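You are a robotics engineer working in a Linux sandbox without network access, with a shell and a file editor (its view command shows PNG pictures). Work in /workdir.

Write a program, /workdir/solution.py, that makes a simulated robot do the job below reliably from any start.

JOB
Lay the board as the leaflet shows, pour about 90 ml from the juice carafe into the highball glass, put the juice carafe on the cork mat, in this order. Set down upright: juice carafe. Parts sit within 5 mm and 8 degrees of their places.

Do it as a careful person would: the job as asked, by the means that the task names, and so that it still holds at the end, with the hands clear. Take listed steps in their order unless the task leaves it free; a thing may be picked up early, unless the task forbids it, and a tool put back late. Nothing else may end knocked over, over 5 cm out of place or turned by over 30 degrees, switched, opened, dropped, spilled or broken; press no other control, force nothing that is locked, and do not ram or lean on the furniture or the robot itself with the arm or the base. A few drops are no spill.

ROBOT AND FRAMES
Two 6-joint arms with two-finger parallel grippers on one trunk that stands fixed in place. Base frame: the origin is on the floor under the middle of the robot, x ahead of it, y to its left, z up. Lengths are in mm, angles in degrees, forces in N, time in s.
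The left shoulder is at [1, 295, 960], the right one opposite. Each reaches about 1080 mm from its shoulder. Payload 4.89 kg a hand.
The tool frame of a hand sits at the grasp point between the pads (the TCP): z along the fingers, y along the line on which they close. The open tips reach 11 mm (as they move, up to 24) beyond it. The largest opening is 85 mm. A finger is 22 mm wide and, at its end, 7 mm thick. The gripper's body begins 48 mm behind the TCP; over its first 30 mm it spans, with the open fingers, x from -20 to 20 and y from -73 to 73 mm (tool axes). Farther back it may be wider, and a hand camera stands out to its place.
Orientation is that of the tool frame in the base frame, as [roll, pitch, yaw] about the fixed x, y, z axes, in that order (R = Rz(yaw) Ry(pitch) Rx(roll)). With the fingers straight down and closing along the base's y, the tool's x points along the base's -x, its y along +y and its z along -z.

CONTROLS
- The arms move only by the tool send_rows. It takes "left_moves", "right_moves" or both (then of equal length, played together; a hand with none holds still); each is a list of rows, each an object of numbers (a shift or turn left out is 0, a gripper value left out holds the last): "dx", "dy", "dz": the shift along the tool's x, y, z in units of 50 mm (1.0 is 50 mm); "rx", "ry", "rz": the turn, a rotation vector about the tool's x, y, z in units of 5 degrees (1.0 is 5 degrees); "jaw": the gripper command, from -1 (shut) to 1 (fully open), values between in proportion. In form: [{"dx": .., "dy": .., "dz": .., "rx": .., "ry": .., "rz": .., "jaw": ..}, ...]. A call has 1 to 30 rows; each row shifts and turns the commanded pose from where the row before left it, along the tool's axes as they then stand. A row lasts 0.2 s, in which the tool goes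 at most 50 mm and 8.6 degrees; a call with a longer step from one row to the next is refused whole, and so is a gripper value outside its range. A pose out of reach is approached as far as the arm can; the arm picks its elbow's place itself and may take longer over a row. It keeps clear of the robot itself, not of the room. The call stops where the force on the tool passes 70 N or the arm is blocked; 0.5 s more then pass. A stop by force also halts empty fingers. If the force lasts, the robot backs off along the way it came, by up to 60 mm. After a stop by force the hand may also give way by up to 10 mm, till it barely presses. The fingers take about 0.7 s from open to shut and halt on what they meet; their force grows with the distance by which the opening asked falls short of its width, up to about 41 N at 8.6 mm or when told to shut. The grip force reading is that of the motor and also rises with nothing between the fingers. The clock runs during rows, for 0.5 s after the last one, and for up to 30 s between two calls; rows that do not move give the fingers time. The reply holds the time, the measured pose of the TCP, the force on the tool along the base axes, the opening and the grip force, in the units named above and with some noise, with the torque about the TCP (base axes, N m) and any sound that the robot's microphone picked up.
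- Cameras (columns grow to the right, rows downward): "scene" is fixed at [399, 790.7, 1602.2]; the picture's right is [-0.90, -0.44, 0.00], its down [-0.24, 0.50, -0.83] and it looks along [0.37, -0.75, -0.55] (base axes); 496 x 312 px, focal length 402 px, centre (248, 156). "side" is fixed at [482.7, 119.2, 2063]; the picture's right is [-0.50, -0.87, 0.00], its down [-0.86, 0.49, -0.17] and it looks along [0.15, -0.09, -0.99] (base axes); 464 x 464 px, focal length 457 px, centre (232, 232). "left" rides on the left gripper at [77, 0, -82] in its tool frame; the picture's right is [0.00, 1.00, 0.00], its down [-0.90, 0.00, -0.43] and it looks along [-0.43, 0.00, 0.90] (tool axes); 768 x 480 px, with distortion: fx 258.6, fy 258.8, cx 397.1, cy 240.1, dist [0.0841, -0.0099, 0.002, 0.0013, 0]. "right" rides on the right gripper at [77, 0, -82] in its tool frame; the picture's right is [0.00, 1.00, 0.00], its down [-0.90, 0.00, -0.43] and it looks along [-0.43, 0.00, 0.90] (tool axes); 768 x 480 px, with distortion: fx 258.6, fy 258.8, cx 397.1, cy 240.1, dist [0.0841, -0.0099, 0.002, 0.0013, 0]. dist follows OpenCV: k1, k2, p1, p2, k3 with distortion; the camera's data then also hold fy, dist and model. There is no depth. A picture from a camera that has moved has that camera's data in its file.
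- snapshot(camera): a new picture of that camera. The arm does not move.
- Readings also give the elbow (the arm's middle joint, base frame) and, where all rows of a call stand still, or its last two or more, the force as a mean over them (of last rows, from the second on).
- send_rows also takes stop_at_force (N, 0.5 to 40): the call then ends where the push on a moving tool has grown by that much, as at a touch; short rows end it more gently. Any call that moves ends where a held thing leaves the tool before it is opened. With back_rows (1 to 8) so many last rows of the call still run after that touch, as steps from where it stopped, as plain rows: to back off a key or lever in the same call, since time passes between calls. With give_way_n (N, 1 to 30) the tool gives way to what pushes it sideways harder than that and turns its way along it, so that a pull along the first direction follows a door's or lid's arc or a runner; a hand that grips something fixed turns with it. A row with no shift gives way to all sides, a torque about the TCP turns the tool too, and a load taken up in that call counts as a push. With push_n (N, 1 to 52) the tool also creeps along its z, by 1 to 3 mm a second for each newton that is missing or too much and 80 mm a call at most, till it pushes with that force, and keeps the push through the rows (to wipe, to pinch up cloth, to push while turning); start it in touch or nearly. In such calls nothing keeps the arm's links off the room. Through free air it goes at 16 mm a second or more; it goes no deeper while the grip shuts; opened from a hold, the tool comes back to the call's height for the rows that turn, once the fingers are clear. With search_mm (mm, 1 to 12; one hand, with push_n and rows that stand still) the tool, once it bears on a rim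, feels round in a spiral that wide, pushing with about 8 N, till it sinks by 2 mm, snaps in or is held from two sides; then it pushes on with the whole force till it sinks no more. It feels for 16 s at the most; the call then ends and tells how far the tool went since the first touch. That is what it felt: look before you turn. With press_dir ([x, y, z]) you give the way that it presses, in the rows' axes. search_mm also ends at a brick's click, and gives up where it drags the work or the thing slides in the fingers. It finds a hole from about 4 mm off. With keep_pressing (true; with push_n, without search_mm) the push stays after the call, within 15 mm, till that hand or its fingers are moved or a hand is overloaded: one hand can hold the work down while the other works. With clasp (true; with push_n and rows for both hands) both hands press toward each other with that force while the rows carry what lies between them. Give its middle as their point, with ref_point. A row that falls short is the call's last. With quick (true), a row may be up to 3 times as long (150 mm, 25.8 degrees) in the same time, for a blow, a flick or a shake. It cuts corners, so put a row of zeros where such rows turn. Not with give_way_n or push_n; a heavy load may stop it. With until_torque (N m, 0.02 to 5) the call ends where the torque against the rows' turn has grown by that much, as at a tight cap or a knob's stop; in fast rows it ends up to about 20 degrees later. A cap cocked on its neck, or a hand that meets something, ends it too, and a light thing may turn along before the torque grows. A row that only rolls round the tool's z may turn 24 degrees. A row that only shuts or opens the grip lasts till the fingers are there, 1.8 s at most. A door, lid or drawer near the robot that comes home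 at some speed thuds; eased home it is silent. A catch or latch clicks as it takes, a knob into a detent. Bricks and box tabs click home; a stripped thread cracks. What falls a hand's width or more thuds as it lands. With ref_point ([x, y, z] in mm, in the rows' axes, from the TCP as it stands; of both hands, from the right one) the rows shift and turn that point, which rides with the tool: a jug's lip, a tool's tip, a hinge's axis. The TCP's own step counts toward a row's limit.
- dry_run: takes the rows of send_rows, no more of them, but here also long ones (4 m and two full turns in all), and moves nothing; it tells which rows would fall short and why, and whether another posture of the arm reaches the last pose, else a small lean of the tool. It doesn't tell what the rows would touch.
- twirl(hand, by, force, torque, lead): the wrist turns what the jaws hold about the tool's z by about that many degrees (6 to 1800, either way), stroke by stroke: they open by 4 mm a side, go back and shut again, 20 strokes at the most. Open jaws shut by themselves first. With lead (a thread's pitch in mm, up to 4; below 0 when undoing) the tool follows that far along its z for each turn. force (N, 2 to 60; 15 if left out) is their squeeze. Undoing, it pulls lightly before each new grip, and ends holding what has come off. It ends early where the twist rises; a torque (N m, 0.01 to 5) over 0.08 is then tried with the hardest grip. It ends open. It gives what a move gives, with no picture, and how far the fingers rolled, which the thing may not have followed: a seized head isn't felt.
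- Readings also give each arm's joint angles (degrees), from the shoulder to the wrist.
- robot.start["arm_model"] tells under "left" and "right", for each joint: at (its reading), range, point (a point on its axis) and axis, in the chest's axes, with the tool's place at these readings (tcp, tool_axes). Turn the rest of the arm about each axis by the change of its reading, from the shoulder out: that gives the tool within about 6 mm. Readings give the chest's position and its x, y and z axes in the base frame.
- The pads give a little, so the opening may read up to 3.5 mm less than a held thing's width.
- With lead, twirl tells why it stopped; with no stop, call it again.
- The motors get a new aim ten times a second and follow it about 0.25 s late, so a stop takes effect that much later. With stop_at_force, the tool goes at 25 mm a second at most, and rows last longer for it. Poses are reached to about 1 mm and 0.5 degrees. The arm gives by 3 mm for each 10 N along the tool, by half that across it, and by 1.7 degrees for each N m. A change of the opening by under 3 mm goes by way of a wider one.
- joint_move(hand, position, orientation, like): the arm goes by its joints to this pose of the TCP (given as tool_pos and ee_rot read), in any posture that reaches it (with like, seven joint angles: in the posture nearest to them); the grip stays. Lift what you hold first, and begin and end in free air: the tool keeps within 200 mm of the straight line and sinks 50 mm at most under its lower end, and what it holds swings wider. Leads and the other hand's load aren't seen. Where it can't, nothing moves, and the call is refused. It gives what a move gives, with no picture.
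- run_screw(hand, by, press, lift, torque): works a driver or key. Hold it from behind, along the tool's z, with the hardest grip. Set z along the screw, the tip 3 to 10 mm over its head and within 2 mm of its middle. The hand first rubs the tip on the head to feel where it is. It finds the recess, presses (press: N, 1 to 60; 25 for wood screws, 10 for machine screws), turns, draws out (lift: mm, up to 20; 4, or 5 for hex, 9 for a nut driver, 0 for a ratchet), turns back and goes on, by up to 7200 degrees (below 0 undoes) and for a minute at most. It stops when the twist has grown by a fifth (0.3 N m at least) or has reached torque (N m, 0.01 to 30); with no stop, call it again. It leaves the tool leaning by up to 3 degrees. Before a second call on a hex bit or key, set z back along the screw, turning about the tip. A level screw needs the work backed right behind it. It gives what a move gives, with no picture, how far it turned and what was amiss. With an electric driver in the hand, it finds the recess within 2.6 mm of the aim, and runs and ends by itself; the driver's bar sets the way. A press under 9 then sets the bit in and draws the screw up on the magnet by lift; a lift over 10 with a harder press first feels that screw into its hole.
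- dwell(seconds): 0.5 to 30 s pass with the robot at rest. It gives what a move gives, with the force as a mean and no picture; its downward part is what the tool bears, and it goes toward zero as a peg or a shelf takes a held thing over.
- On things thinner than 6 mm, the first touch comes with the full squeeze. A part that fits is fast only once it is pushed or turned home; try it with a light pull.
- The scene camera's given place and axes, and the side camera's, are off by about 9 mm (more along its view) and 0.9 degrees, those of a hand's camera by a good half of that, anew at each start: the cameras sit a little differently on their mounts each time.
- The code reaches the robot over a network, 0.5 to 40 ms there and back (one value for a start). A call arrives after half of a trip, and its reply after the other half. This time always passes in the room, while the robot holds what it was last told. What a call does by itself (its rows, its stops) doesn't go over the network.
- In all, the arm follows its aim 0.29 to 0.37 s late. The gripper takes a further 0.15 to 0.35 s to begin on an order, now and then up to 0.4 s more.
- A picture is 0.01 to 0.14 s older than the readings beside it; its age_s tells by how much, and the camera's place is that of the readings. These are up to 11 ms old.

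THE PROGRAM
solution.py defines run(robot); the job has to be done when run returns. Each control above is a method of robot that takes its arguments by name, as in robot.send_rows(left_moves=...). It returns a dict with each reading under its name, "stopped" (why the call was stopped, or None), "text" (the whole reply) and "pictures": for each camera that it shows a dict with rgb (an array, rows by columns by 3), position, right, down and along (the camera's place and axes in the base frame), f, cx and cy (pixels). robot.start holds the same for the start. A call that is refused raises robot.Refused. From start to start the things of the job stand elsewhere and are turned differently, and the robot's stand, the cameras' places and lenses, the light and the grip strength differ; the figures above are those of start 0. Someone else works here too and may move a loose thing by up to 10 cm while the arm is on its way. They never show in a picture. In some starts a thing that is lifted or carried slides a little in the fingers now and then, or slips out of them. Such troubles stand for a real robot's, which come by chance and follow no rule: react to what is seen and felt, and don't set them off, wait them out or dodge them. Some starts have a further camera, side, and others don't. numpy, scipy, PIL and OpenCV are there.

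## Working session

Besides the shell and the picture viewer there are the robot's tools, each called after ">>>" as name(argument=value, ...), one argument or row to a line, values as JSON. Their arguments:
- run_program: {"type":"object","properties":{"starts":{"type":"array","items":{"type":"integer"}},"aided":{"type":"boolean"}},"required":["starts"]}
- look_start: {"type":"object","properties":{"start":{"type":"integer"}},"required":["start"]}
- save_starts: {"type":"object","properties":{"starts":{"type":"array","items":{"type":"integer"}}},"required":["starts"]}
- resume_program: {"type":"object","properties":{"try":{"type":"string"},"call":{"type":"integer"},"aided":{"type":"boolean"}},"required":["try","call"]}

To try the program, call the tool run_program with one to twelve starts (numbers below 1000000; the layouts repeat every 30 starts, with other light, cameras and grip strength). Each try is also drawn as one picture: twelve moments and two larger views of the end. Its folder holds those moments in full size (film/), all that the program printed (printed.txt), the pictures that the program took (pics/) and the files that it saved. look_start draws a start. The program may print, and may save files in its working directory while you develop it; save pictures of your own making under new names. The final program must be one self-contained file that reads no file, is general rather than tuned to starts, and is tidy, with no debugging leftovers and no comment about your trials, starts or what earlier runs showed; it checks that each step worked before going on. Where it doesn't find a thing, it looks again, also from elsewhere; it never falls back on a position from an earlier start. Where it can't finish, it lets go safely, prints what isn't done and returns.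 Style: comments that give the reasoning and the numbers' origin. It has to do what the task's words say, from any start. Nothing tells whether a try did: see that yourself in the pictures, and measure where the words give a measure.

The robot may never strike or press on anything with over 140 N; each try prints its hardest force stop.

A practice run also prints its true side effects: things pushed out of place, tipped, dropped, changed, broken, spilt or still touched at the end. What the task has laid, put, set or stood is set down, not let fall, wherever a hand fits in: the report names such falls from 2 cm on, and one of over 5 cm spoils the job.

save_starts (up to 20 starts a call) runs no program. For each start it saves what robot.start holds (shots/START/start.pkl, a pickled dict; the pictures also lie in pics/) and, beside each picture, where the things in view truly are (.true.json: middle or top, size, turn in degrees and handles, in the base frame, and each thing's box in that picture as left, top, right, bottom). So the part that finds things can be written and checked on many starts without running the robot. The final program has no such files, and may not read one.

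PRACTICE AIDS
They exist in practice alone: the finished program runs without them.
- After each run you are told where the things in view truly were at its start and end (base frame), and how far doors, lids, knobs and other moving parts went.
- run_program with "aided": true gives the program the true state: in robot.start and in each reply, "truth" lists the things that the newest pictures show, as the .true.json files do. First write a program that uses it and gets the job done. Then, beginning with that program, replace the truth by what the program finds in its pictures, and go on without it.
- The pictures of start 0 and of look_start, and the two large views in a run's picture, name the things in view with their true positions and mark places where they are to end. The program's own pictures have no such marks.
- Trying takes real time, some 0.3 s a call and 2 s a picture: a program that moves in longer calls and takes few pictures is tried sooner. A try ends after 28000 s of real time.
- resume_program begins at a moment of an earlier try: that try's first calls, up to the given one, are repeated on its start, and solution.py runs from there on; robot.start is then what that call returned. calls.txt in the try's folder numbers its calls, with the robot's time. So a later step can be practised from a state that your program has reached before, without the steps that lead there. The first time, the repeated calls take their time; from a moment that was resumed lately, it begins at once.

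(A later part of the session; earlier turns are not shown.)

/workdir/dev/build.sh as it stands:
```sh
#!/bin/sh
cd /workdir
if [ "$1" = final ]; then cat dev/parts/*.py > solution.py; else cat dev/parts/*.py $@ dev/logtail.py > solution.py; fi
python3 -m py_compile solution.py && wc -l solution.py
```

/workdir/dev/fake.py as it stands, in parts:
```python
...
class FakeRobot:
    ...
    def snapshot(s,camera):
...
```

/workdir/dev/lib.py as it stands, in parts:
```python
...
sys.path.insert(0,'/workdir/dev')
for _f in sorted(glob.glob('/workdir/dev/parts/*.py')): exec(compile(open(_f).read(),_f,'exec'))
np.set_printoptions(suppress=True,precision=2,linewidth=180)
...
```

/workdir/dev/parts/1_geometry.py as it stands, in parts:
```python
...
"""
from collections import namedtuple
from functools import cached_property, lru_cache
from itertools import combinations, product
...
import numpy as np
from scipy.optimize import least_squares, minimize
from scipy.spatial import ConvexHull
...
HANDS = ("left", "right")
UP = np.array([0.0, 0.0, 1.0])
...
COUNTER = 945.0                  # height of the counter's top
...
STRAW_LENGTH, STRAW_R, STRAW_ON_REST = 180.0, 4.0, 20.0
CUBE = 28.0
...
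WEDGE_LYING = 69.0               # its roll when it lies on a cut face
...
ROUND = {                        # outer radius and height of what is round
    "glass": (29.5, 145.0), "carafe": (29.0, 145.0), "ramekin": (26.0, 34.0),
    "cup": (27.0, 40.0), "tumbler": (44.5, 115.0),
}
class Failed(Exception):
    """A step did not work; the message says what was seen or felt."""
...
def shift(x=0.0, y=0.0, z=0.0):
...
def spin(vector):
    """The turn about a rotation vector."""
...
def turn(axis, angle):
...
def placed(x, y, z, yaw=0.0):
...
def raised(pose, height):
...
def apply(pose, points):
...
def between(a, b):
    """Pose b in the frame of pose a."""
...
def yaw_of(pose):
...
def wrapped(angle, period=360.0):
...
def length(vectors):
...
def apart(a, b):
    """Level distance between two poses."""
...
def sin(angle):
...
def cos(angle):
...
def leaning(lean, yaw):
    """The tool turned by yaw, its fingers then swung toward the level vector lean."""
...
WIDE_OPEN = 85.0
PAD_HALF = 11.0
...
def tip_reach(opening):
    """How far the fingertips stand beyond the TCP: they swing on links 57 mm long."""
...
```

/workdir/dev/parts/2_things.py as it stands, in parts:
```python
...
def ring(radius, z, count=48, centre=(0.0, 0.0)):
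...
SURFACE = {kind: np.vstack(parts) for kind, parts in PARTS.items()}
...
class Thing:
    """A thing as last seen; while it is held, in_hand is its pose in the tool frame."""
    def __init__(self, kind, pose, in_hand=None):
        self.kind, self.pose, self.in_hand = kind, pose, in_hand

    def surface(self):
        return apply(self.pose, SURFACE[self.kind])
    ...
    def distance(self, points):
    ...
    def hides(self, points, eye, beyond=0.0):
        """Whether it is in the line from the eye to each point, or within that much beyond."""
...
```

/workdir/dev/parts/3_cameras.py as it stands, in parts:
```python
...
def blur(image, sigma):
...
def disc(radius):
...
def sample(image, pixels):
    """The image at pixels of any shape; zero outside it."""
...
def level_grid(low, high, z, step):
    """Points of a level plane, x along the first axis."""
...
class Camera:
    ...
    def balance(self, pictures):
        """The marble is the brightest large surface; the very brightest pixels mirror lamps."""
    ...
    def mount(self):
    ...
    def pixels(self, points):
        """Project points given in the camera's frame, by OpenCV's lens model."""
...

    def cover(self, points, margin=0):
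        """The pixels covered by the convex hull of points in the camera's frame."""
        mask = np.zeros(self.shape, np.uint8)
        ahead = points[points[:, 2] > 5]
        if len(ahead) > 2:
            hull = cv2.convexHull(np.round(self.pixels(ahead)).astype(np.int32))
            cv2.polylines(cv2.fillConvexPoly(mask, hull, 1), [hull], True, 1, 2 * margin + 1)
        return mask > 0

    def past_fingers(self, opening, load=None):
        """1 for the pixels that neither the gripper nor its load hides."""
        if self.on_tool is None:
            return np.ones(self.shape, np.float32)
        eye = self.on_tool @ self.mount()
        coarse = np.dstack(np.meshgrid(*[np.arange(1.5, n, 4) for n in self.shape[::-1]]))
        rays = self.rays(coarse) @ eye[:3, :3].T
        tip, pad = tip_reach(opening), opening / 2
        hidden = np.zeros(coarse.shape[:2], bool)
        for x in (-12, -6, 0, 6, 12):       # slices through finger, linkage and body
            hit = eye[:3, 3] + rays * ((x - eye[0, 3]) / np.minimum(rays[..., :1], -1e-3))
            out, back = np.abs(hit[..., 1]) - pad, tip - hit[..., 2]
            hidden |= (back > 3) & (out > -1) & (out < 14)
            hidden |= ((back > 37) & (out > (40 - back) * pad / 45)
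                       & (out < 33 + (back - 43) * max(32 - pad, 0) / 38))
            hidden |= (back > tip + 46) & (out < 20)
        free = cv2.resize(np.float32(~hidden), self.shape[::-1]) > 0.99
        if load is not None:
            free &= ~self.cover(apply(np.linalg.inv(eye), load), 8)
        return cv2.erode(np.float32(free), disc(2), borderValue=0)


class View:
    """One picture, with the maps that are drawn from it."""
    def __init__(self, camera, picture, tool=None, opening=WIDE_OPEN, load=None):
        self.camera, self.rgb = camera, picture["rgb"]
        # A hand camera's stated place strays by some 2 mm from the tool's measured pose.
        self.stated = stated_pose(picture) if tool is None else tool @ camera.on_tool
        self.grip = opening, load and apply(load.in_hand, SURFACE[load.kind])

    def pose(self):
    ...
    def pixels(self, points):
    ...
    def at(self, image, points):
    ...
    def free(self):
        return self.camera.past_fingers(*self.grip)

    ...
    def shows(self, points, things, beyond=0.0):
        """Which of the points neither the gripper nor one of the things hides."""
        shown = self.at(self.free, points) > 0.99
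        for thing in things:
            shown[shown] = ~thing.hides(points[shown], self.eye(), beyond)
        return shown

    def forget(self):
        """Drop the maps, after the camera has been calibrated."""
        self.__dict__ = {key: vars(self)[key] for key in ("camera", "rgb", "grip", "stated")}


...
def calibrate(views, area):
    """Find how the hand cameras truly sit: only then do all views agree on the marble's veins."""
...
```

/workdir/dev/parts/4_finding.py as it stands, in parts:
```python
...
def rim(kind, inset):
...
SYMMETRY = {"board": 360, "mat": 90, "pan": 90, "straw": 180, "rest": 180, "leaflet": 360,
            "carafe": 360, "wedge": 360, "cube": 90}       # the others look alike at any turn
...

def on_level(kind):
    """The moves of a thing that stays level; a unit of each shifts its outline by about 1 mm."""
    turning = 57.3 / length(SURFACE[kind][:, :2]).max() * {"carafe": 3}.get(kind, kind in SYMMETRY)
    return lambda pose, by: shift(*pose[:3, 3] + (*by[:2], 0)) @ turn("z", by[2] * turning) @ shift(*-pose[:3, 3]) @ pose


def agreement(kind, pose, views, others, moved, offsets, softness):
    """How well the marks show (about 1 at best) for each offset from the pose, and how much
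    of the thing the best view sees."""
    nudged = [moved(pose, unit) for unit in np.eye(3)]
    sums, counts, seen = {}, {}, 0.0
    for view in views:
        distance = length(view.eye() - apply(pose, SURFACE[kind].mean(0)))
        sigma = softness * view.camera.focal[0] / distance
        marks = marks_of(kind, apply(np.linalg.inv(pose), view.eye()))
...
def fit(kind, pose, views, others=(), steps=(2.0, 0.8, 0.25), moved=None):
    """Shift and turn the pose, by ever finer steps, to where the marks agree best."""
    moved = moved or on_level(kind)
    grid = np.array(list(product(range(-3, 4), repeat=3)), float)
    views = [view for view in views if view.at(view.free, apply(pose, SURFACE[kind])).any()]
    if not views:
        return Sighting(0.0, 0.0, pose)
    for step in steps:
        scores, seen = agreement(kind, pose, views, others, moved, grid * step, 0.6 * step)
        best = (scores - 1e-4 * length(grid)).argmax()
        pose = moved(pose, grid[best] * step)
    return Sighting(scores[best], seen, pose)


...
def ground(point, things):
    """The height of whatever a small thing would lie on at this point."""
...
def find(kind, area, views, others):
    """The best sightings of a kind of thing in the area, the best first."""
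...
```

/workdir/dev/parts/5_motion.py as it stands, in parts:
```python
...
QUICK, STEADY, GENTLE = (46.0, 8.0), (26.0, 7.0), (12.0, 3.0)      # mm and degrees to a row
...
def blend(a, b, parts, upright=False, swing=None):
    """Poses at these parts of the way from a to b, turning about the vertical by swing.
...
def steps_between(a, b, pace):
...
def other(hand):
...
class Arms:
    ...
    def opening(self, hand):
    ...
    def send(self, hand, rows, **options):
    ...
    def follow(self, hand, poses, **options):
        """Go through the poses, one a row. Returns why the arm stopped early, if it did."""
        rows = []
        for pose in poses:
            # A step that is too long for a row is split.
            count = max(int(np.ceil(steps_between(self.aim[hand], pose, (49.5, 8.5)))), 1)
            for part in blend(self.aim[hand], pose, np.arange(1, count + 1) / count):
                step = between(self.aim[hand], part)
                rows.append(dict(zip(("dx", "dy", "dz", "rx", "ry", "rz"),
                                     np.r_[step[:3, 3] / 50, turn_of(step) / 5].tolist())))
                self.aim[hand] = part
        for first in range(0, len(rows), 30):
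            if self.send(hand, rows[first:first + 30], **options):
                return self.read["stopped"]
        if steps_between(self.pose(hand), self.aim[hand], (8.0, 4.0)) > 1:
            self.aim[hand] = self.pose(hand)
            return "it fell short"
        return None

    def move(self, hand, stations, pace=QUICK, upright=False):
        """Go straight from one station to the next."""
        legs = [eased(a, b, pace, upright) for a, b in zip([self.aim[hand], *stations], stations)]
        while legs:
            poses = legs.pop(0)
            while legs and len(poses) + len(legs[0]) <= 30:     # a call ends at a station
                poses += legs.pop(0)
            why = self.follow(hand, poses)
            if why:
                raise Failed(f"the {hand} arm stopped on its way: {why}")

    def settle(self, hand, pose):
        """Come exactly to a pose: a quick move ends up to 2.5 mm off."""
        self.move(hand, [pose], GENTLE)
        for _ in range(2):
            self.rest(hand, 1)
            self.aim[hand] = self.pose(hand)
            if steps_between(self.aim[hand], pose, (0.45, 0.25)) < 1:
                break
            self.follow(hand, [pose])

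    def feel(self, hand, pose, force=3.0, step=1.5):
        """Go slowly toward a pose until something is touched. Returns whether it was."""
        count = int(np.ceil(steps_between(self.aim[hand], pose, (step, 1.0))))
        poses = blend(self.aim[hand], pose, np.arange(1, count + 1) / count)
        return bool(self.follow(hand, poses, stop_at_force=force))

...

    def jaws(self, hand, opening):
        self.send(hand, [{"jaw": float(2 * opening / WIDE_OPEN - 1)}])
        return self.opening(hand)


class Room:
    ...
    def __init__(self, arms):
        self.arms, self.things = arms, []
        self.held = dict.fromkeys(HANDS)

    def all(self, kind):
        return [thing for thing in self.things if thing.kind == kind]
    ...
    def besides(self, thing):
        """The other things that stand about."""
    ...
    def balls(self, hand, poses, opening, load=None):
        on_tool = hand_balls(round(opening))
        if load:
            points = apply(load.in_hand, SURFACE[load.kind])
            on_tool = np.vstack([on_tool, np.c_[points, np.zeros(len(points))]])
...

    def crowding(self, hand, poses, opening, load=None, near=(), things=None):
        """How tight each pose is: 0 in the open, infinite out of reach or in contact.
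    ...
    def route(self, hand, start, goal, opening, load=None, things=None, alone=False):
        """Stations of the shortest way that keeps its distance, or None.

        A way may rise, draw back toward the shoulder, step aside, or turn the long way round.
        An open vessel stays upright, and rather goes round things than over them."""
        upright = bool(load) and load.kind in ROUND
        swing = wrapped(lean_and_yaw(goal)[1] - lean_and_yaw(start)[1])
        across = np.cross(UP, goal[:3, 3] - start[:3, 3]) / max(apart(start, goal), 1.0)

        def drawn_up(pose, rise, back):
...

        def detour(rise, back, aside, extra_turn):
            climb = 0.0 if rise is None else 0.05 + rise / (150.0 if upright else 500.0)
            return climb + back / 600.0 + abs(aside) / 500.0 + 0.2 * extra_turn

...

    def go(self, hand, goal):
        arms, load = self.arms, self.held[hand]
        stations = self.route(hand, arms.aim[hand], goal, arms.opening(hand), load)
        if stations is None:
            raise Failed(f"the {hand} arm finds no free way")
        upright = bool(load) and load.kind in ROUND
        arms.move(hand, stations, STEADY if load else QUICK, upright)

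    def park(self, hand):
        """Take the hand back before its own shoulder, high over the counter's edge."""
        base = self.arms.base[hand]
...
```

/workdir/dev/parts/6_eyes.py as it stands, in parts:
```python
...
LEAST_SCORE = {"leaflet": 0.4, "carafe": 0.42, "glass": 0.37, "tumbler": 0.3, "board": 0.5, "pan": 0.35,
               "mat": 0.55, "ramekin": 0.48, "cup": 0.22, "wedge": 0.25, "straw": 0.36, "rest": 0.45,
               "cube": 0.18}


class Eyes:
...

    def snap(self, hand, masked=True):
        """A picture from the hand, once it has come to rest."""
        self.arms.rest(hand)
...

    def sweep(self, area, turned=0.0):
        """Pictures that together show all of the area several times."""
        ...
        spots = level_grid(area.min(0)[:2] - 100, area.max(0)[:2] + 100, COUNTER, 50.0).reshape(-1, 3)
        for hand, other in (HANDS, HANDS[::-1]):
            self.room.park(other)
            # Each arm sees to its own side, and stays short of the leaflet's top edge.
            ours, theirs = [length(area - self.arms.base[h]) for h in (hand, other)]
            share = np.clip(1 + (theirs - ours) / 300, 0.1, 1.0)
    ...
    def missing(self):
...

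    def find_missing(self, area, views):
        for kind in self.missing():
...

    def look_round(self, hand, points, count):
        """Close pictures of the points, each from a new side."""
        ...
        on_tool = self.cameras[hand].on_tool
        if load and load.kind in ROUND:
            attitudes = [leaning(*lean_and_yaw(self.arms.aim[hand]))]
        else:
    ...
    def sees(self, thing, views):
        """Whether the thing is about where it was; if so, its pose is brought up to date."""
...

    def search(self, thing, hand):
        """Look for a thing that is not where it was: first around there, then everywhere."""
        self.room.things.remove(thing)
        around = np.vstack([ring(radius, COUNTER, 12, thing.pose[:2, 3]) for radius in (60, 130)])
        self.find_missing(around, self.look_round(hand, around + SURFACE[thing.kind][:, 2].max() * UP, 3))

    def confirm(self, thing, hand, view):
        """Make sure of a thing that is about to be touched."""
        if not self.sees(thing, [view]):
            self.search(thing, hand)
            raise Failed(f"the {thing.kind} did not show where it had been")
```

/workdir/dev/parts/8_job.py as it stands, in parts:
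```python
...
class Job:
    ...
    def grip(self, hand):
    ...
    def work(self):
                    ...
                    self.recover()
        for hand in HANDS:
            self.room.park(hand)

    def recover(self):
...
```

View /workdir/v/a.png

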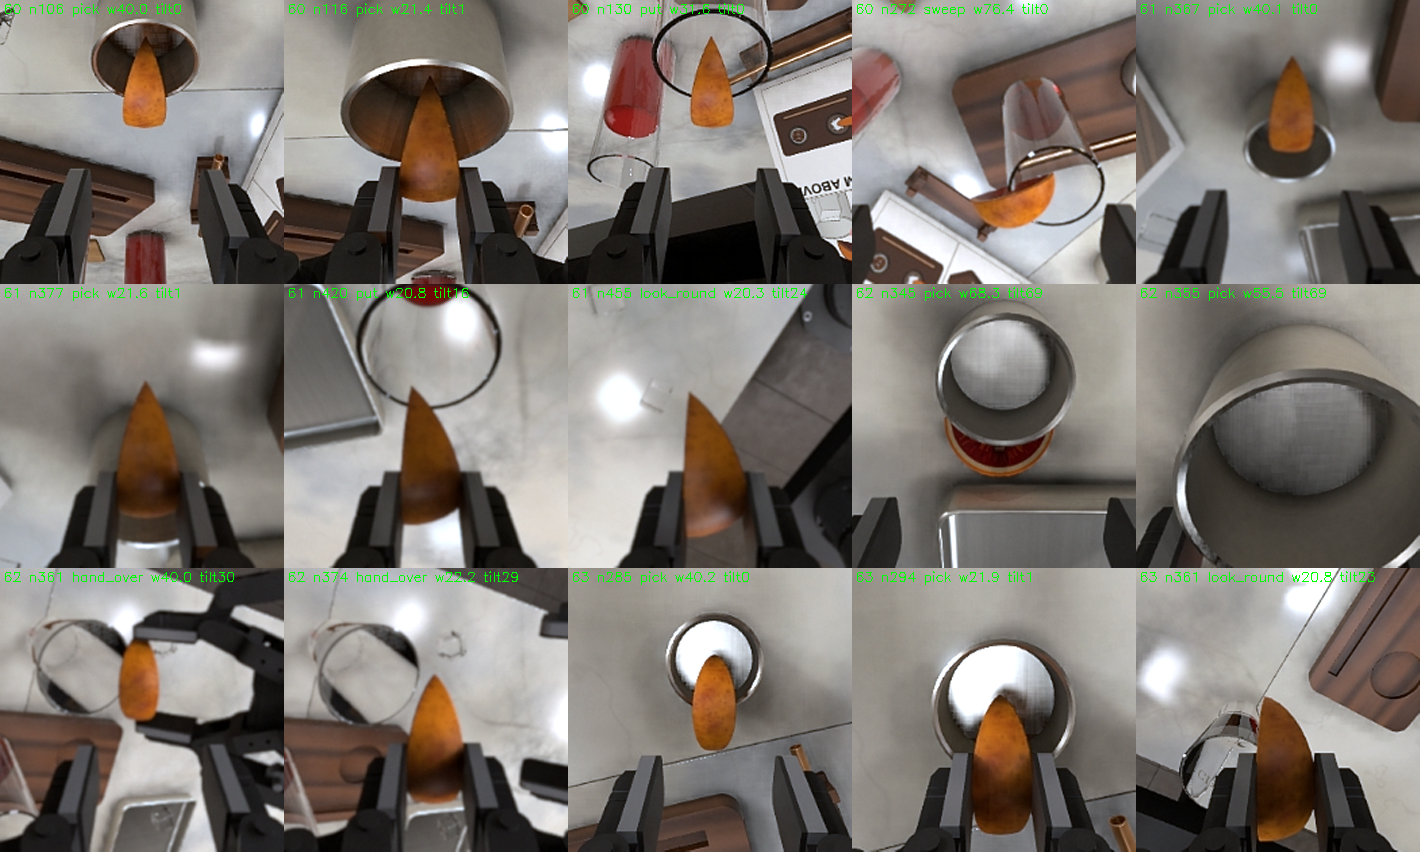

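```bash
cd /workdir; cp -r dev/parts dev/parts_v1; python3 - <<'E'
def edit(p,*pairs):
    p='/workdir/dev/parts/'+p+'.py'; s=open(p).read()
    for a,b in pairs:
        if isinstance(a,tuple):
            i=s.index(a[0]); j=s.index(a[1],i) if a[1] else len(s); s=s[:i]+b+s[j:]
        else:
            assert s.count(a)==1,(p,a,s.count(a)); s=s.replace(a,b)
    open(p,'w').write(s)
import inspect
open('/workdir/dev/ed.py','w').write('''def edit(p,*pairs):
    p='/workdir/dev/parts/'+p+'.py'; s=open(p).read()
    for a,b in pairs:
        if isinstance(a,tuple):
            assert s.count(a[0])==1,(p,a[0],s.count(a[0]))
            i=s.index(a[0]); j=s.index(a[1],i) if a[1] else len(s); s=s[:i]+b+s[j:]
        else:
            assert s.count(a)==1,(p,a,s.count(a)); s=s.replace(a,b)
    open(p,'w').write(s)
''')
edit('1_geometry',("least_squares, minimize","least_squares"),("from collections import namedtuple","from collections import Counter, namedtuple"))
edit('3_cameras',(("    def cover(self","    def past_fingers"),""),
('''    def past_fingers(self, opening, load=None):
        """1 for the pixels that neither the gripper nor its load hides."""''','''    def past_fingers(self, opening):
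        """1 for the pixels that the gripper does not hide."""'''),
('''        if load is not None:
            free &= ~self.cover(apply(np.linalg.inv(eye), load), 8)
''',''),
('''        self.grip = opening, load and apply(load.in_hand, SURFACE[load.kind])
''','''        self.opening, self.loads = opening, [Thing(load.kind, tool @ load.in_hand)] if load else []
'''),
("past_fingers(*self.grip)","past_fingers(self.opening)"),
('''neither the gripper nor one of the things hides."""
        shown = self.at(self.free, points) > 0.99
        for thing in things:''','''neither the gripper, its load nor one of the things hides."""
        shown = self.at(self.free, points) > 0.99
        for thing in (*self.loads, *things):'''),
('("camera", "rgb", "grip", "stated")}','''("camera", "rgb", "stated", "opening", "loads")}

    def of_load(self):
        """The same picture, for looking at the load instead of past it."""
        view = copy(self)
        view.loads = []
        return view'''))
edit('1_geometry',("from functools","from copy import copy\nfrom functools"))
edit('2_things',('''        self.kind, self.pose, self.in_hand = kind, pose, in_hand
''','''        self.kind, self.pose, self.in_hand = kind, pose, in_hand
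        self.just_found = False
'''))
edit('4_finding',(("def on_level(kind):","def agreement("),'''def about(point, vector):
    return shift(*point) @ spin(vector) @ shift(*-point)


def on_level(kind):
    """The moves of a thing that stays level; a unit of each shifts its outline by about 1 mm."""
    turning = 57.3 / length(SURFACE[kind][:, :2]).max() * {"carafe": 3}.get(kind, kind in SYMMETRY)
    return lambda pose, by: shift(*by[:2]) @ about(pose[:3, 3], by[2] * turning * UP) @ pose


def in_fingers(kind, tool, pivot):
    """The moves of a thing between the pads: two slides, and a swing about where it is held.

    The wedge rolls about its length instead; the glass and the ramekin hang plumb."""
    turning = {"wedge": 3.0, "straw": 1.0, "carafe": 0.7}.get(kind, 0.0)

    def moved(pose, by):
        axis = pose[:3, 0] if kind == "wedge" else tool[:3, 1]
        swung = about(apply(pose, pivot), by[2] * turning * axis) @ pose
        return shift(*tool[:3, :3] @ (by[0], 0, by[1])) @ swung
    return moved


'''),
('''    moved = moved or on_level(kind)
''','''    moved = moved or on_level(kind)
    if kind == "straw":         # it shows in the groove, though that is inside the board's outline
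        others = [thing for thing in others if thing.kind != "board"]
'''))
edit('5_motion',
(("        if steps_between(self.pose(hand), self.aim[hand], (8.0, 4.0)) > 1:","    def move("),'''        # Rows are relative, so the aim is drawn toward the reading lest small errors add up.
        short = steps_between(self.pose(hand), self.aim[hand], (10.0, 4.0)) > 1
        self.aim[hand] = blend(self.aim[hand], self.pose(hand), [1.0 if short else 0.45])[0]
        return "it fell short" if short else None

'''),
(("    def settle(","    def feel("),""),
('''        upright = bool(load) and load.kind in ROUND
        swing =''','''        upright, vessel = bool(load), bool(load) and load.kind in ROUND
        swing ='''),
("An open vessel stays upright, and rather goes round things than over them.","A load stays level, and an open vessel rather goes round things than over them."),
("(150.0 if upright else 500.0)","(150.0 if vessel else 500.0)"),
(("    def go(self","    def park("),'''    def go(self, hand, goal):
        arms, load = self.arms, self.held[hand]
        if self.crowding(hand, arms.aim[hand], arms.opening(hand), load)[0] == np.inf:
            arms.feel(hand, raised(arms.aim[hand], 50), 8.0, 4.0)       # out of a tight spot first
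        stations = self.route(hand, arms.aim[hand], goal, arms.opening(hand), load)
        if stations is None:
            raise Failed(f"the {hand} arm finds no free way")
        arms.move(hand, stations, STEADY if load else QUICK, upright=bool(load))

'''))
edit('6_eyes',
(("    def snap(self","    def sweep("),'''    def snap(self, hand):
        """A picture from the hand, once it has come to rest."""
        self.arms.rest(hand, 1)
        picture = self.arms.robot.snapshot(camera=hand)["pictures"][hand]
        return View(self.cameras[hand], picture, self.arms.pose(hand), self.arms.opening(hand),
                    self.room.held[hand])

    def sight(self, hand, poses, points):
        """How well each point would show from each pose of the hand: 0 if not, 1 from 300 mm."""
        camera, load = self.cameras[hand], self.room.held[hand]
        eyes = poses @ camera.on_tool @ camera.mount()
        away = points - eyes[:, None, :3, 3]
        free = cv2.erode(camera.past_fingers(self.arms.opening(hand)), disc(12))
        shown = sample(free, camera.pixels(away @ eyes[:, :3, :3]))
        if load:
            shown *= [~Thing(load.kind, pose @ load.in_hand).hides(points, eye[:3, 3])
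                      for pose, eye in zip(poses, eyes)]
        return shown * np.minimum(300 * -away[..., 2] / length(away) ** 2, 1.0) ** 2

'''),
('''        for hand, other in (HANDS, HANDS[::-1]):
            self.room.park(other)''','''        for hand in HANDS:
            self.room.park(other(hand))
            self.arms.jaws(hand, WIDE_OPEN)'''),
("for h in (hand, other)]","for h in (hand, other(hand))]"),
(("    def find_missing(","    def look_round("),'''    def drop_absent(self, views):
        """Forget the things that the views plainly show not to be where they were."""
        for thing in self.room.besides(None):
            close = [view for view in views if length(view.eye() - thing.pose[:3, 3]) < 450]
            sighting = fit(thing.kind, thing.pose, close, self.room.besides(thing), (0.8,))
            if sighting.seen > 0.8 and sighting.score < 0.6 * LEAST_SCORE[thing.kind]:
                self.room.things.remove(thing)

    def take_stock(self, area, views):
        self.drop_absent(views)
        for kind in self.missing():
            for sighting in find(kind, area, views, self.room.besides(None)):
                new = all(apart(sighting.pose, twin.pose) > CUBE - 3 for twin in self.room.all(kind))
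                if new and sighting.score > LEAST_SCORE[kind] and kind in self.missing():
                    self.room.things.append(Thing(kind, sighting.pose))

    def note_bare_marble(self, views):
        """How far each point of the area is from the counter's edge or anything dark on it."""
        plane = level_grid(self.area.min(0)[:2], self.area.max(0)[:2], COUNTER, 10.0)
        seen, marble = cv2.split(sum(view.at(np.dstack([view.free, view.marble]), plane) for view in views))
        bare = np.pad(np.uint8(blur(marble / (seen + 0.1), 0.8) > 0.5), 1)
        cells = np.round((self.area - plane[0, 0])[:, :2] / 10).astype(int) + 1
        self.room.bare = self.area, 10 * cv2.distanceTransform(bare, cv2.DIST_L2, 5)[tuple(cells.T)]

    def survey(self):
        """Calibrate the hand cameras and find everything; look from more sides if need be."""
        views = []
        for turned in (0.0, 40.0, -40.0):
            views += self.sweep(self.area, turned)
            if not self.calibrated:
                for camera in {view.camera for view in views}:
                    camera.balance([view.rgb for view in views if view.camera is camera])
                self.calibrated = calibrate(views, self.area) < 0.5
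            if self.calibrated:
                self.take_stock(self.area, views)
                self.note_bare_marble(views)
                if not self.missing():
                    return
        self.expected.update({kind: 0 for kind in self.missing() if kind in BYSTANDERS})
        if self.missing():
            raise Failed(f"the {self.missing()[0]} was not found")

'''),
('''        if load and load.kind in ROUND:
            attitudes''','''        if load:
            attitudes'''),
(("    def search(self",None),'''    def search(self, thing, hand):
        """Look from several sides around where a thing was; it may be 100 mm from there."""
        self.room.things.remove(thing)
        around = np.vstack([ring(radius, COUNTER, 12, thing.pose[:2, 3]) for radius in (50, 130)])
        top = SURFACE[thing.kind][:, 2].max()
        self.take_stock(around, self.look_round(hand, around + top * UP, 3))
        for found in self.room.all(thing.kind):
            found.just_found = apart(found.pose, thing.pose) < 5

    def confirm(self, thing, hand, view):
        """Make sure of a thing in one picture. A search that has just done so counts for more."""
        trusted, thing.just_found = thing.just_found, False
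        if not (self.sees(thing, [view]) or trusted):
            self.search(thing, hand)
            raise Failed(f"the {thing.kind} did not show where it had been")

    def sees_load(self, hand, view, pivot):
        """Whether the load shows in the fingers; if so, its pose there is brought up to date."""
        thing, tool = self.room.held[hand], self.arms.pose(hand)
        sighting = fit(thing.kind, tool @ thing.in_hand, [view.of_load()], (), (2.5, 1.2, 0.6, 0.25),
                       in_fingers(thing.kind, tool, pivot))
        if sighting.score > 0.8 * LEAST_SCORE[thing.kind]:
            thing.pose, thing.in_hand = sighting.pose, between(tool, sighting.pose)
        return thing.pose is sighting.pose
'''),
('''               "cube": 0.18}
''','''               "cube": 0.18}
BYSTANDERS = ("leaflet", "tumbler", "pan", "cup", "rest")       # the job can do without these
'''))
edit('5_motion',('''        self.held = dict.fromkeys(HANDS)
''','''        self.held = dict.fromkeys(HANDS)
        self.bare = None        # points of the counter, and the room on bare marble round each
'''),('''    def jaws(self, hand, opening):
        self.send(hand, [{"jaw": float(2 * opening / WIDE_OPEN - 1)}])
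''','''    def jaws(self, hand, opening):
        if abs(self.opening(hand) - opening) > 1:
            self.send(hand, [{"jaw": float(2 * opening / WIDE_OPEN - 1)}])
'''))
E
cat > dev/parts/7_planning.py <<'E'


# ---------------------------------------------------------------- choosing a grip

# width: what the fingers read on the thing; before, squeeze, after: the openings asked on the way
# in, to hold (about 5 N for each mm short) and to let go; height: where the pads take it; below:
# how far under that they may reach; lift: what takes it clear of the board, the pan or a rim.
Hold = namedtuple("Hold", "width before squeeze after height below lift tilts")
HOLDS = {
    "glass": Hold(58.8, 85, 0, 76, 123, 20, 40, (0, -15, 15, -30, 30, -45, 45)),
    "carafe": Hold(57.8, 85, 0, 78, 119, 20, 40, (0, -30, 30, -45, 45)),
    "ramekin": Hold(50.8, 70, 0, 62, 22, 14, 40, (0, -15, 15, -30, 30, -45, 45)),
    "cup": Hold(53.5, 68, 0, 64, 34, 8, 10, (0, -15, 15, -30, 30, -45, 45)),
    "cube": Hold(27.9, 48, 23, 33, 20, 9, 42, (0, -10, 15, 30, 42, -38, -50, -58)),
    "wedge": Hold(21.9, 38, 16.5, 32, 28.5, 8.5, 40, (0, -15, 15, -30, 30, -40, 40)),
    "lying wedge": Hold(56.0, 68, 53.5, 66, 2.0, 1.5, 55, (0, -12, 12)),
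    "straw": Hold(7.6, 22, 3, 16, 0, 6.5, 40, (0, -10, 10, -20, 20)),
    "lying straw": Hold(7.6, 24, 3, 16, 0, 3.2, 40, (0, -8, 8)),
}
STAND_OFF = 70.0                 # from here the camera sees the thing past the fingertips
CAMERA_ON_TOOL = (77.0, 0.0, -82.0)
TIGHT = 2.0                      # a plan that costs more is worth a detour
Grip = namedtuple("Grip", "hold pose cost")     # the tool's pose in the thing's frame
Plan = namedtuple("Plan", "cost hand grip symmetry goal")


def is_lying(kind, pose):
    """Whether the wedge is on its side, or the straw off its rest."""
    if kind == "straw":
        return abs(pose[2, 3] - COUNTER - STRAW_ON_REST) > 0.5
    return kind == "wedge" and pose[2, 2] < 0.7


def pinch(hold, tilt):
    """The tool over a point that its pads are to take, tilted about the line they close on."""
    off_middle = np.clip(tilt / 8, -4, 4) * (hold.below < 10)      # toward the pads' lower corner
    depth = (hold.below - (PAD_HALF - abs(off_middle)) * sin(abs(tilt))) / cos(tilt)
    return leaning((tilt, 0), 0) @ shift(-off_middle, 0, depth - tip_reach(hold.width))


@lru_cache(maxsize=None)
def grips_of(kind, lying=False):
    hold = HOLDS["lying " * lying + kind]
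    if kind == "straw":         # off its middle, the knuckles pass the glass more easily
        frames = [(shift(x), abs(x) / 100) for x in (0, -14, 14, -28, 28)]
    elif lying:                 # only by its two tips; the faces slope away from the pads
        frames = [(turn("x", WEDGE_LYING) @ placed(0, 3, hold.height, yaw), 0) for yaw in (90, -90)]
    elif kind == "carafe":      # no pad may lie on the spout
        frames = [(placed(0, 0, hold.height, yaw + back), (yaw / 120) ** 2)
                  for yaw in (0, -20, 20, -40, 40, -56, 56) for back in (0, 180)]
    else:
        frames = [(shift(z=hold.height), 0)]
    return [Grip(hold, frame @ pinch(hold, tilt), cost + 0.3 * (tilt / max(hold.tilts)) ** 2)
            for frame, cost in frames for tilt in hold.tilts]


def symmetries(kind, lying=False):
    """The turns by which a grip may go round a thing, each with its cost."""
    if kind == "straw":
        return [(turn("z", yaw) @ turn("x", roll), 1 - cos(roll)) for yaw in (0, 180)
                for roll in ((0,) if lying else range(-36, 37, 6))]
    if kind == "cube":          # ice is slippery: the shutting pads turn it square to themselves
        return [(turn("z", yaw + askew), (askew / 32) ** 2) for yaw in range(0, 360, 90)
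                for askew in range(-32, 33, 8)]
    step = 360 if lying else {"carafe": 360, "wedge": 180}.get(kind, 15)
    return [(turn("z", yaw), 0.0) for yaw in range(0, 360, step)]


def backed(pose, distance=STAND_OFF):
    return pose @ shift(z=-distance)


def cheapest(plans, count):
    return sorted(plans, key=lambda plan: plan[0])[:count]


class Planner:
    """Chooses hand and grip. A destination is a function of both that lists (cost, goal)."""

    def __init__(self, room):
        self.room = room

    def in_and_out(self, hand, tools, opening, lift, near, things):
        """The cost of coming to each tool pose along the fingers, and of rising from it."""
        tools = np.reshape(tools, (-1, 4, 4))
        costs = self.room.crowding(hand, tools, opening, None, near, things)
        fits = costs < np.inf
        passed = ([backed(tools[fits], back) for back in (15, 35, STAND_OFF)]
                  + [raised(tools[fits], part * lift) for part in (0.5, 1)])
        on_way = self.room.crowding(hand, passed, opening, None, near, things)
        costs[fits] = np.maximum(costs[fits], on_way.reshape(len(passed), -1).max(0))
        return costs

    def reaching(self, hand, thing, pose, tools, hold):
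        """The cost of taking the thing from a pose, with the tool at each of these."""
        there, others = Thing(thing.kind, pose), self.room.besides(thing)
        under = [each for each in others
                 if each.kind in ("board", "mat") and ground(pose[:3, 3], [each]) > COUNTER]
        return self.in_and_out(hand, tools, hold.before, hold.lift, [there, *under], [there, *others])

    def takes(self, thing, pose):
        """All ways to take the thing from a pose, as plans without a goal."""
        lying = bool(is_lying(thing.kind, pose))
        ways = list(product(grips_of(thing.kind, lying), symmetries(thing.kind, lying)))
        tools = [pose @ symmetry @ grip.pose for grip, (symmetry, _) in ways]
        return [Plan(cost + grip.cost + askew, hand, grip, symmetry, None) for hand in HANDS
                for cost, (grip, (symmetry, askew))
                in zip(self.reaching(hand, thing, pose, tools, ways[0][0].hold), ways) if cost < np.inf]

    def onto(self, thing, goals, near=()):
        """The destination that sets the thing down at any one of the goals."""
        def destination(hand, grip):
            costs = self.in_and_out(hand, np.array(goals) @ grip.pose, grip.hold.after, grip.hold.lift,
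                                    near, self.room.besides(thing))
            return [(cost, goal) for cost, goal in zip(costs, goals) if cost < np.inf]
        return destination

    def direct(self, thing, pose, destination, known=None):
        """The best plan for one hand to take the thing from this pose to the destination."""
        known, plans, others = {} if known is None else known, [], self.room.besides(thing)
        for plan in self.takes(thing, pose):
            key, yaw = (plan.hand, id(plan.grip)), yaw_of(pose @ plan.symmetry)
            if key not in known:
                known[key] = [(cost, goal, yaw_of(goal)) for cost, goal in destination(plan.hand, plan.grip)]
            options = [(plan.cost + cost + abs(wrapped(there - yaw)) / 900, goal) for cost, goal, there in known[key]]
            plans += [plan._replace(cost=cost, goal=goal) for cost, goal in cheapest(options, 2)]

        def hidden(plan):       # the part of the thing that the camera could not see on the way in
            eye = apply(backed(pose @ plan.symmetry @ plan.grip.pose), CAMERA_ON_TOOL)
            points = apply(raised(pose, 3), SURFACE[thing.kind])
            return np.any([each.hides(points, eye) for each in others], 0).mean()

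        for _, plan in cheapest([(plan.cost + hidden(plan), plan) for plan in cheapest(plans, 40)], 12):
            load, hold = Thing(thing.kind, pose, np.linalg.inv(plan.grip.pose)), plan.grip.hold
            ends = [raised(end @ plan.grip.pose, hold.lift) for end in (pose @ plan.symmetry, plan.goal)]
            if self.room.route(plan.hand, *ends, hold.width, load, others, alone=True):
                return plan
        return None

    def free_spots(self, thing, lying, toward, count):
        """Poses on bare counter, in roomy spots near a point, where the thing could wait."""
        spots, bare = self.room.bare
        space = np.min([bare] + [each.distance(spots) for each in self.room.besides(thing)], 0)
        space -= min(length(SURFACE[thing.kind][:, :2]).max(), 45)
        worth = np.where(space > 22, np.minimum(space, 70) - length(spots[:, :2] - toward) / 4, -np.inf)
        rest = shift(z=STRAW_R) if thing.kind == "straw" else turn("x", -WEDGE_LYING * lying)
        poses = []
        for _ in range(count):
            spot = spots[worth.argmax()]
            if worth.max() > -np.inf and ground(spot, self.room.things) == COUNTER:
                poses += [placed(*spot, yaw) @ rest for yaw in range(0, 360, 30)]
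            worth[length(spots - spot) < 110] = -np.inf

        def fits(pose):         # the straw is longer than the spot is wide
            points = apply(pose, SURFACE[thing.kind])
            return (bare[length(points[:, None, :2] - spots[:, :2]).argmin(1)].min() > 20 and
                    min(each.distance(points).min() for each in self.room.besides(thing)) > 15)
        return [pose for pose in poses if fits(pose)]

    def waiting_spots(self, thing, destination):
        """Poses before the robot from which the thing could go on, each with that cost."""
        both_reach = np.mean(list(self.room.arms.base.values()), 0)[:2] + (500, 0)
        spots = self.free_spots(thing, is_lying(thing.kind, thing.pose), both_reach, 4)
        known, distinct = {}, SYMMETRY.get(thing.kind, 30)
        onward = [(self.direct(thing, spot, destination, known), spot)
                  for spot in spots if (yaw_of(spot) + 1) % 360 < distinct]
        return [(plan.cost, spot) for plan, spot in onward if plan]

    def halfway(self, thing, spots):
        """The best plan that leaves the thing at one of the waiting spots; its cost is the whole way's."""
        def destination(hand, grip):
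            turns = [turn("z", yaw) for yaw in range(0, 360, SYMMETRY.get(thing.kind, 30))]
            goals = [(onward, spot @ each) for onward, spot in spots for each in turns]
            costs = self.in_and_out(hand, [goal @ grip.pose for _, goal in goals], grip.hold.after,
                                    grip.hold.lift, (), self.room.besides(thing))
            return [(cost + onward, goal) for cost, (onward, goal) in zip(costs, goals) if cost < np.inf]
        return self.direct(thing, thing.pose, destination)

    def out_of_the_way(self, neighbour, thing):
        """The plan that moves a neighbour by 35 mm, unturned, to where it least hinders the thing."""
        here, options = neighbour.pose, []
        for aside in ring(35, 0, 12):
            neighbour.pose = shift(*aside) @ here
            if min(each.distance(neighbour.surface()).min() for each in self.room.besides(neighbour)) > 6:
                options += [(plan.cost, aside) for plan in cheapest(self.takes(thing, thing.pose), 1)]
        neighbour.pose = here
        plans = []
        for (gain, aside), plan in product(cheapest(options, 3), cheapest(self.takes(neighbour, here), 8)):
            onto = self.onto(neighbour, [shift(*aside) @ here @ plan.symmetry])
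            plans += [plan._replace(cost=plan.cost + cost + gain, goal=goal)
                      for cost, goal in onto(plan.hand, plan.grip)]
        return min(plans, key=lambda plan: plan.cost, default=None)
E
```

```text
(no output)
```

```bash
cd /workdir; sed -i 's/for _, symmetry in symmetries("wedge")/for symmetry, _ in symmetries("wedge")/' dev/parts/8_job.py; time python3 dev/t_plan.py
```

```text
60: gla:R0.0 cub:R0.0 cub:L0.1 cub:R0.0 cub:L0.4 wed:L1.2 ram:L0.0 str:L1.7 car:R0.2 tilt29 az0 t7
61: gla:L0.0 cub:L0.0 cub:L0.0 cub:L0.0 cub:L0.2 wed:L0.8 ram:R0.0 str:R0.9 car:L0.7 tilt29 az20 t6
62: gla:R0.0 cub:R0.0 cub:L0.0 cub:L0.2 cub:L0.0 wed*:L0.2 ram:R0.0 str:R0.7 car:R0.3 tilt29 az0 t5
63: gla:R0.0 cub:R0.0 cub:L0.0 cub:L0.0 cub:L0.2 wed:L0.5 ram:R0.0 str:L1.2 car:L0.2 tilt29 az-20 t4
64: gla:L0.0 cub:L0.0 cub:R0.0 cub:L0.0 cub:L0.1 wed*:L0.7 ram:L0.0 str:L1.8 car:L0.3 tilt29 az-20 t5
65: gla:R0.0 cub:L0.0 cub:L0.0 cub:L0.0 cub:L0.0 wed:L1.3 ram:R0.0 str:L1.3 car:R0.7 tilt45 az40 t4
66: gla:R0.0 cub:L0.0 cub:L0.0 cub:R0.0 cub:L0.2 cup:L0.2>(836,179) wed*:L0.5 ram:R0.0 str:R0.8 car:R0.4 tilt29 az-40 t9
67: str:R0.9>(600,220) gla:R0.0 cub:R0.0 cub:R0.0 cub:R0.0 cub:L0.2 wed:L1.2 ram:R0.0 str*:R0.3 car:R0.2 tilt29 az0 t9
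71: gla:L0.0 cub:L0.1 cub:L0.0 cub:L0.0 cub:L0.0 cup:L0.0>(810,180) wed:L0.2 ram:R0.0 str:R1.8 car:R0.3 tilt29 az-40 t7
73: gla:L0.0 cub:L0.1 cub:L0.0 cub:L0.0 cub:L1.5 cup:L0.0>(761,280) wed:L0.2 ram:L0.0 str:L0.7 car:R1.1 tilt44 az-56 t6
76: gla:L0.0 cub:L0.0 cub:L0.0 cub:L0.0 cub:L0.0 wed:L0.4 ram:L0.0 str:L1.9 car:L0.1 tilt0 az0 t5
81: gla:R0.0 cub:R0.0 cub:L1.2 cub:L0.0 cub:L0.2 wed:L0.4 ram:R0.0 str:R0.7 car:R0.3 tilt29 az-20 t4
real	0m36.328s
user	1m10.433s
sys	0m0.461s
```

```bash
cd /workdir; dev/build.sh
```

```text
1941 solution.py
```

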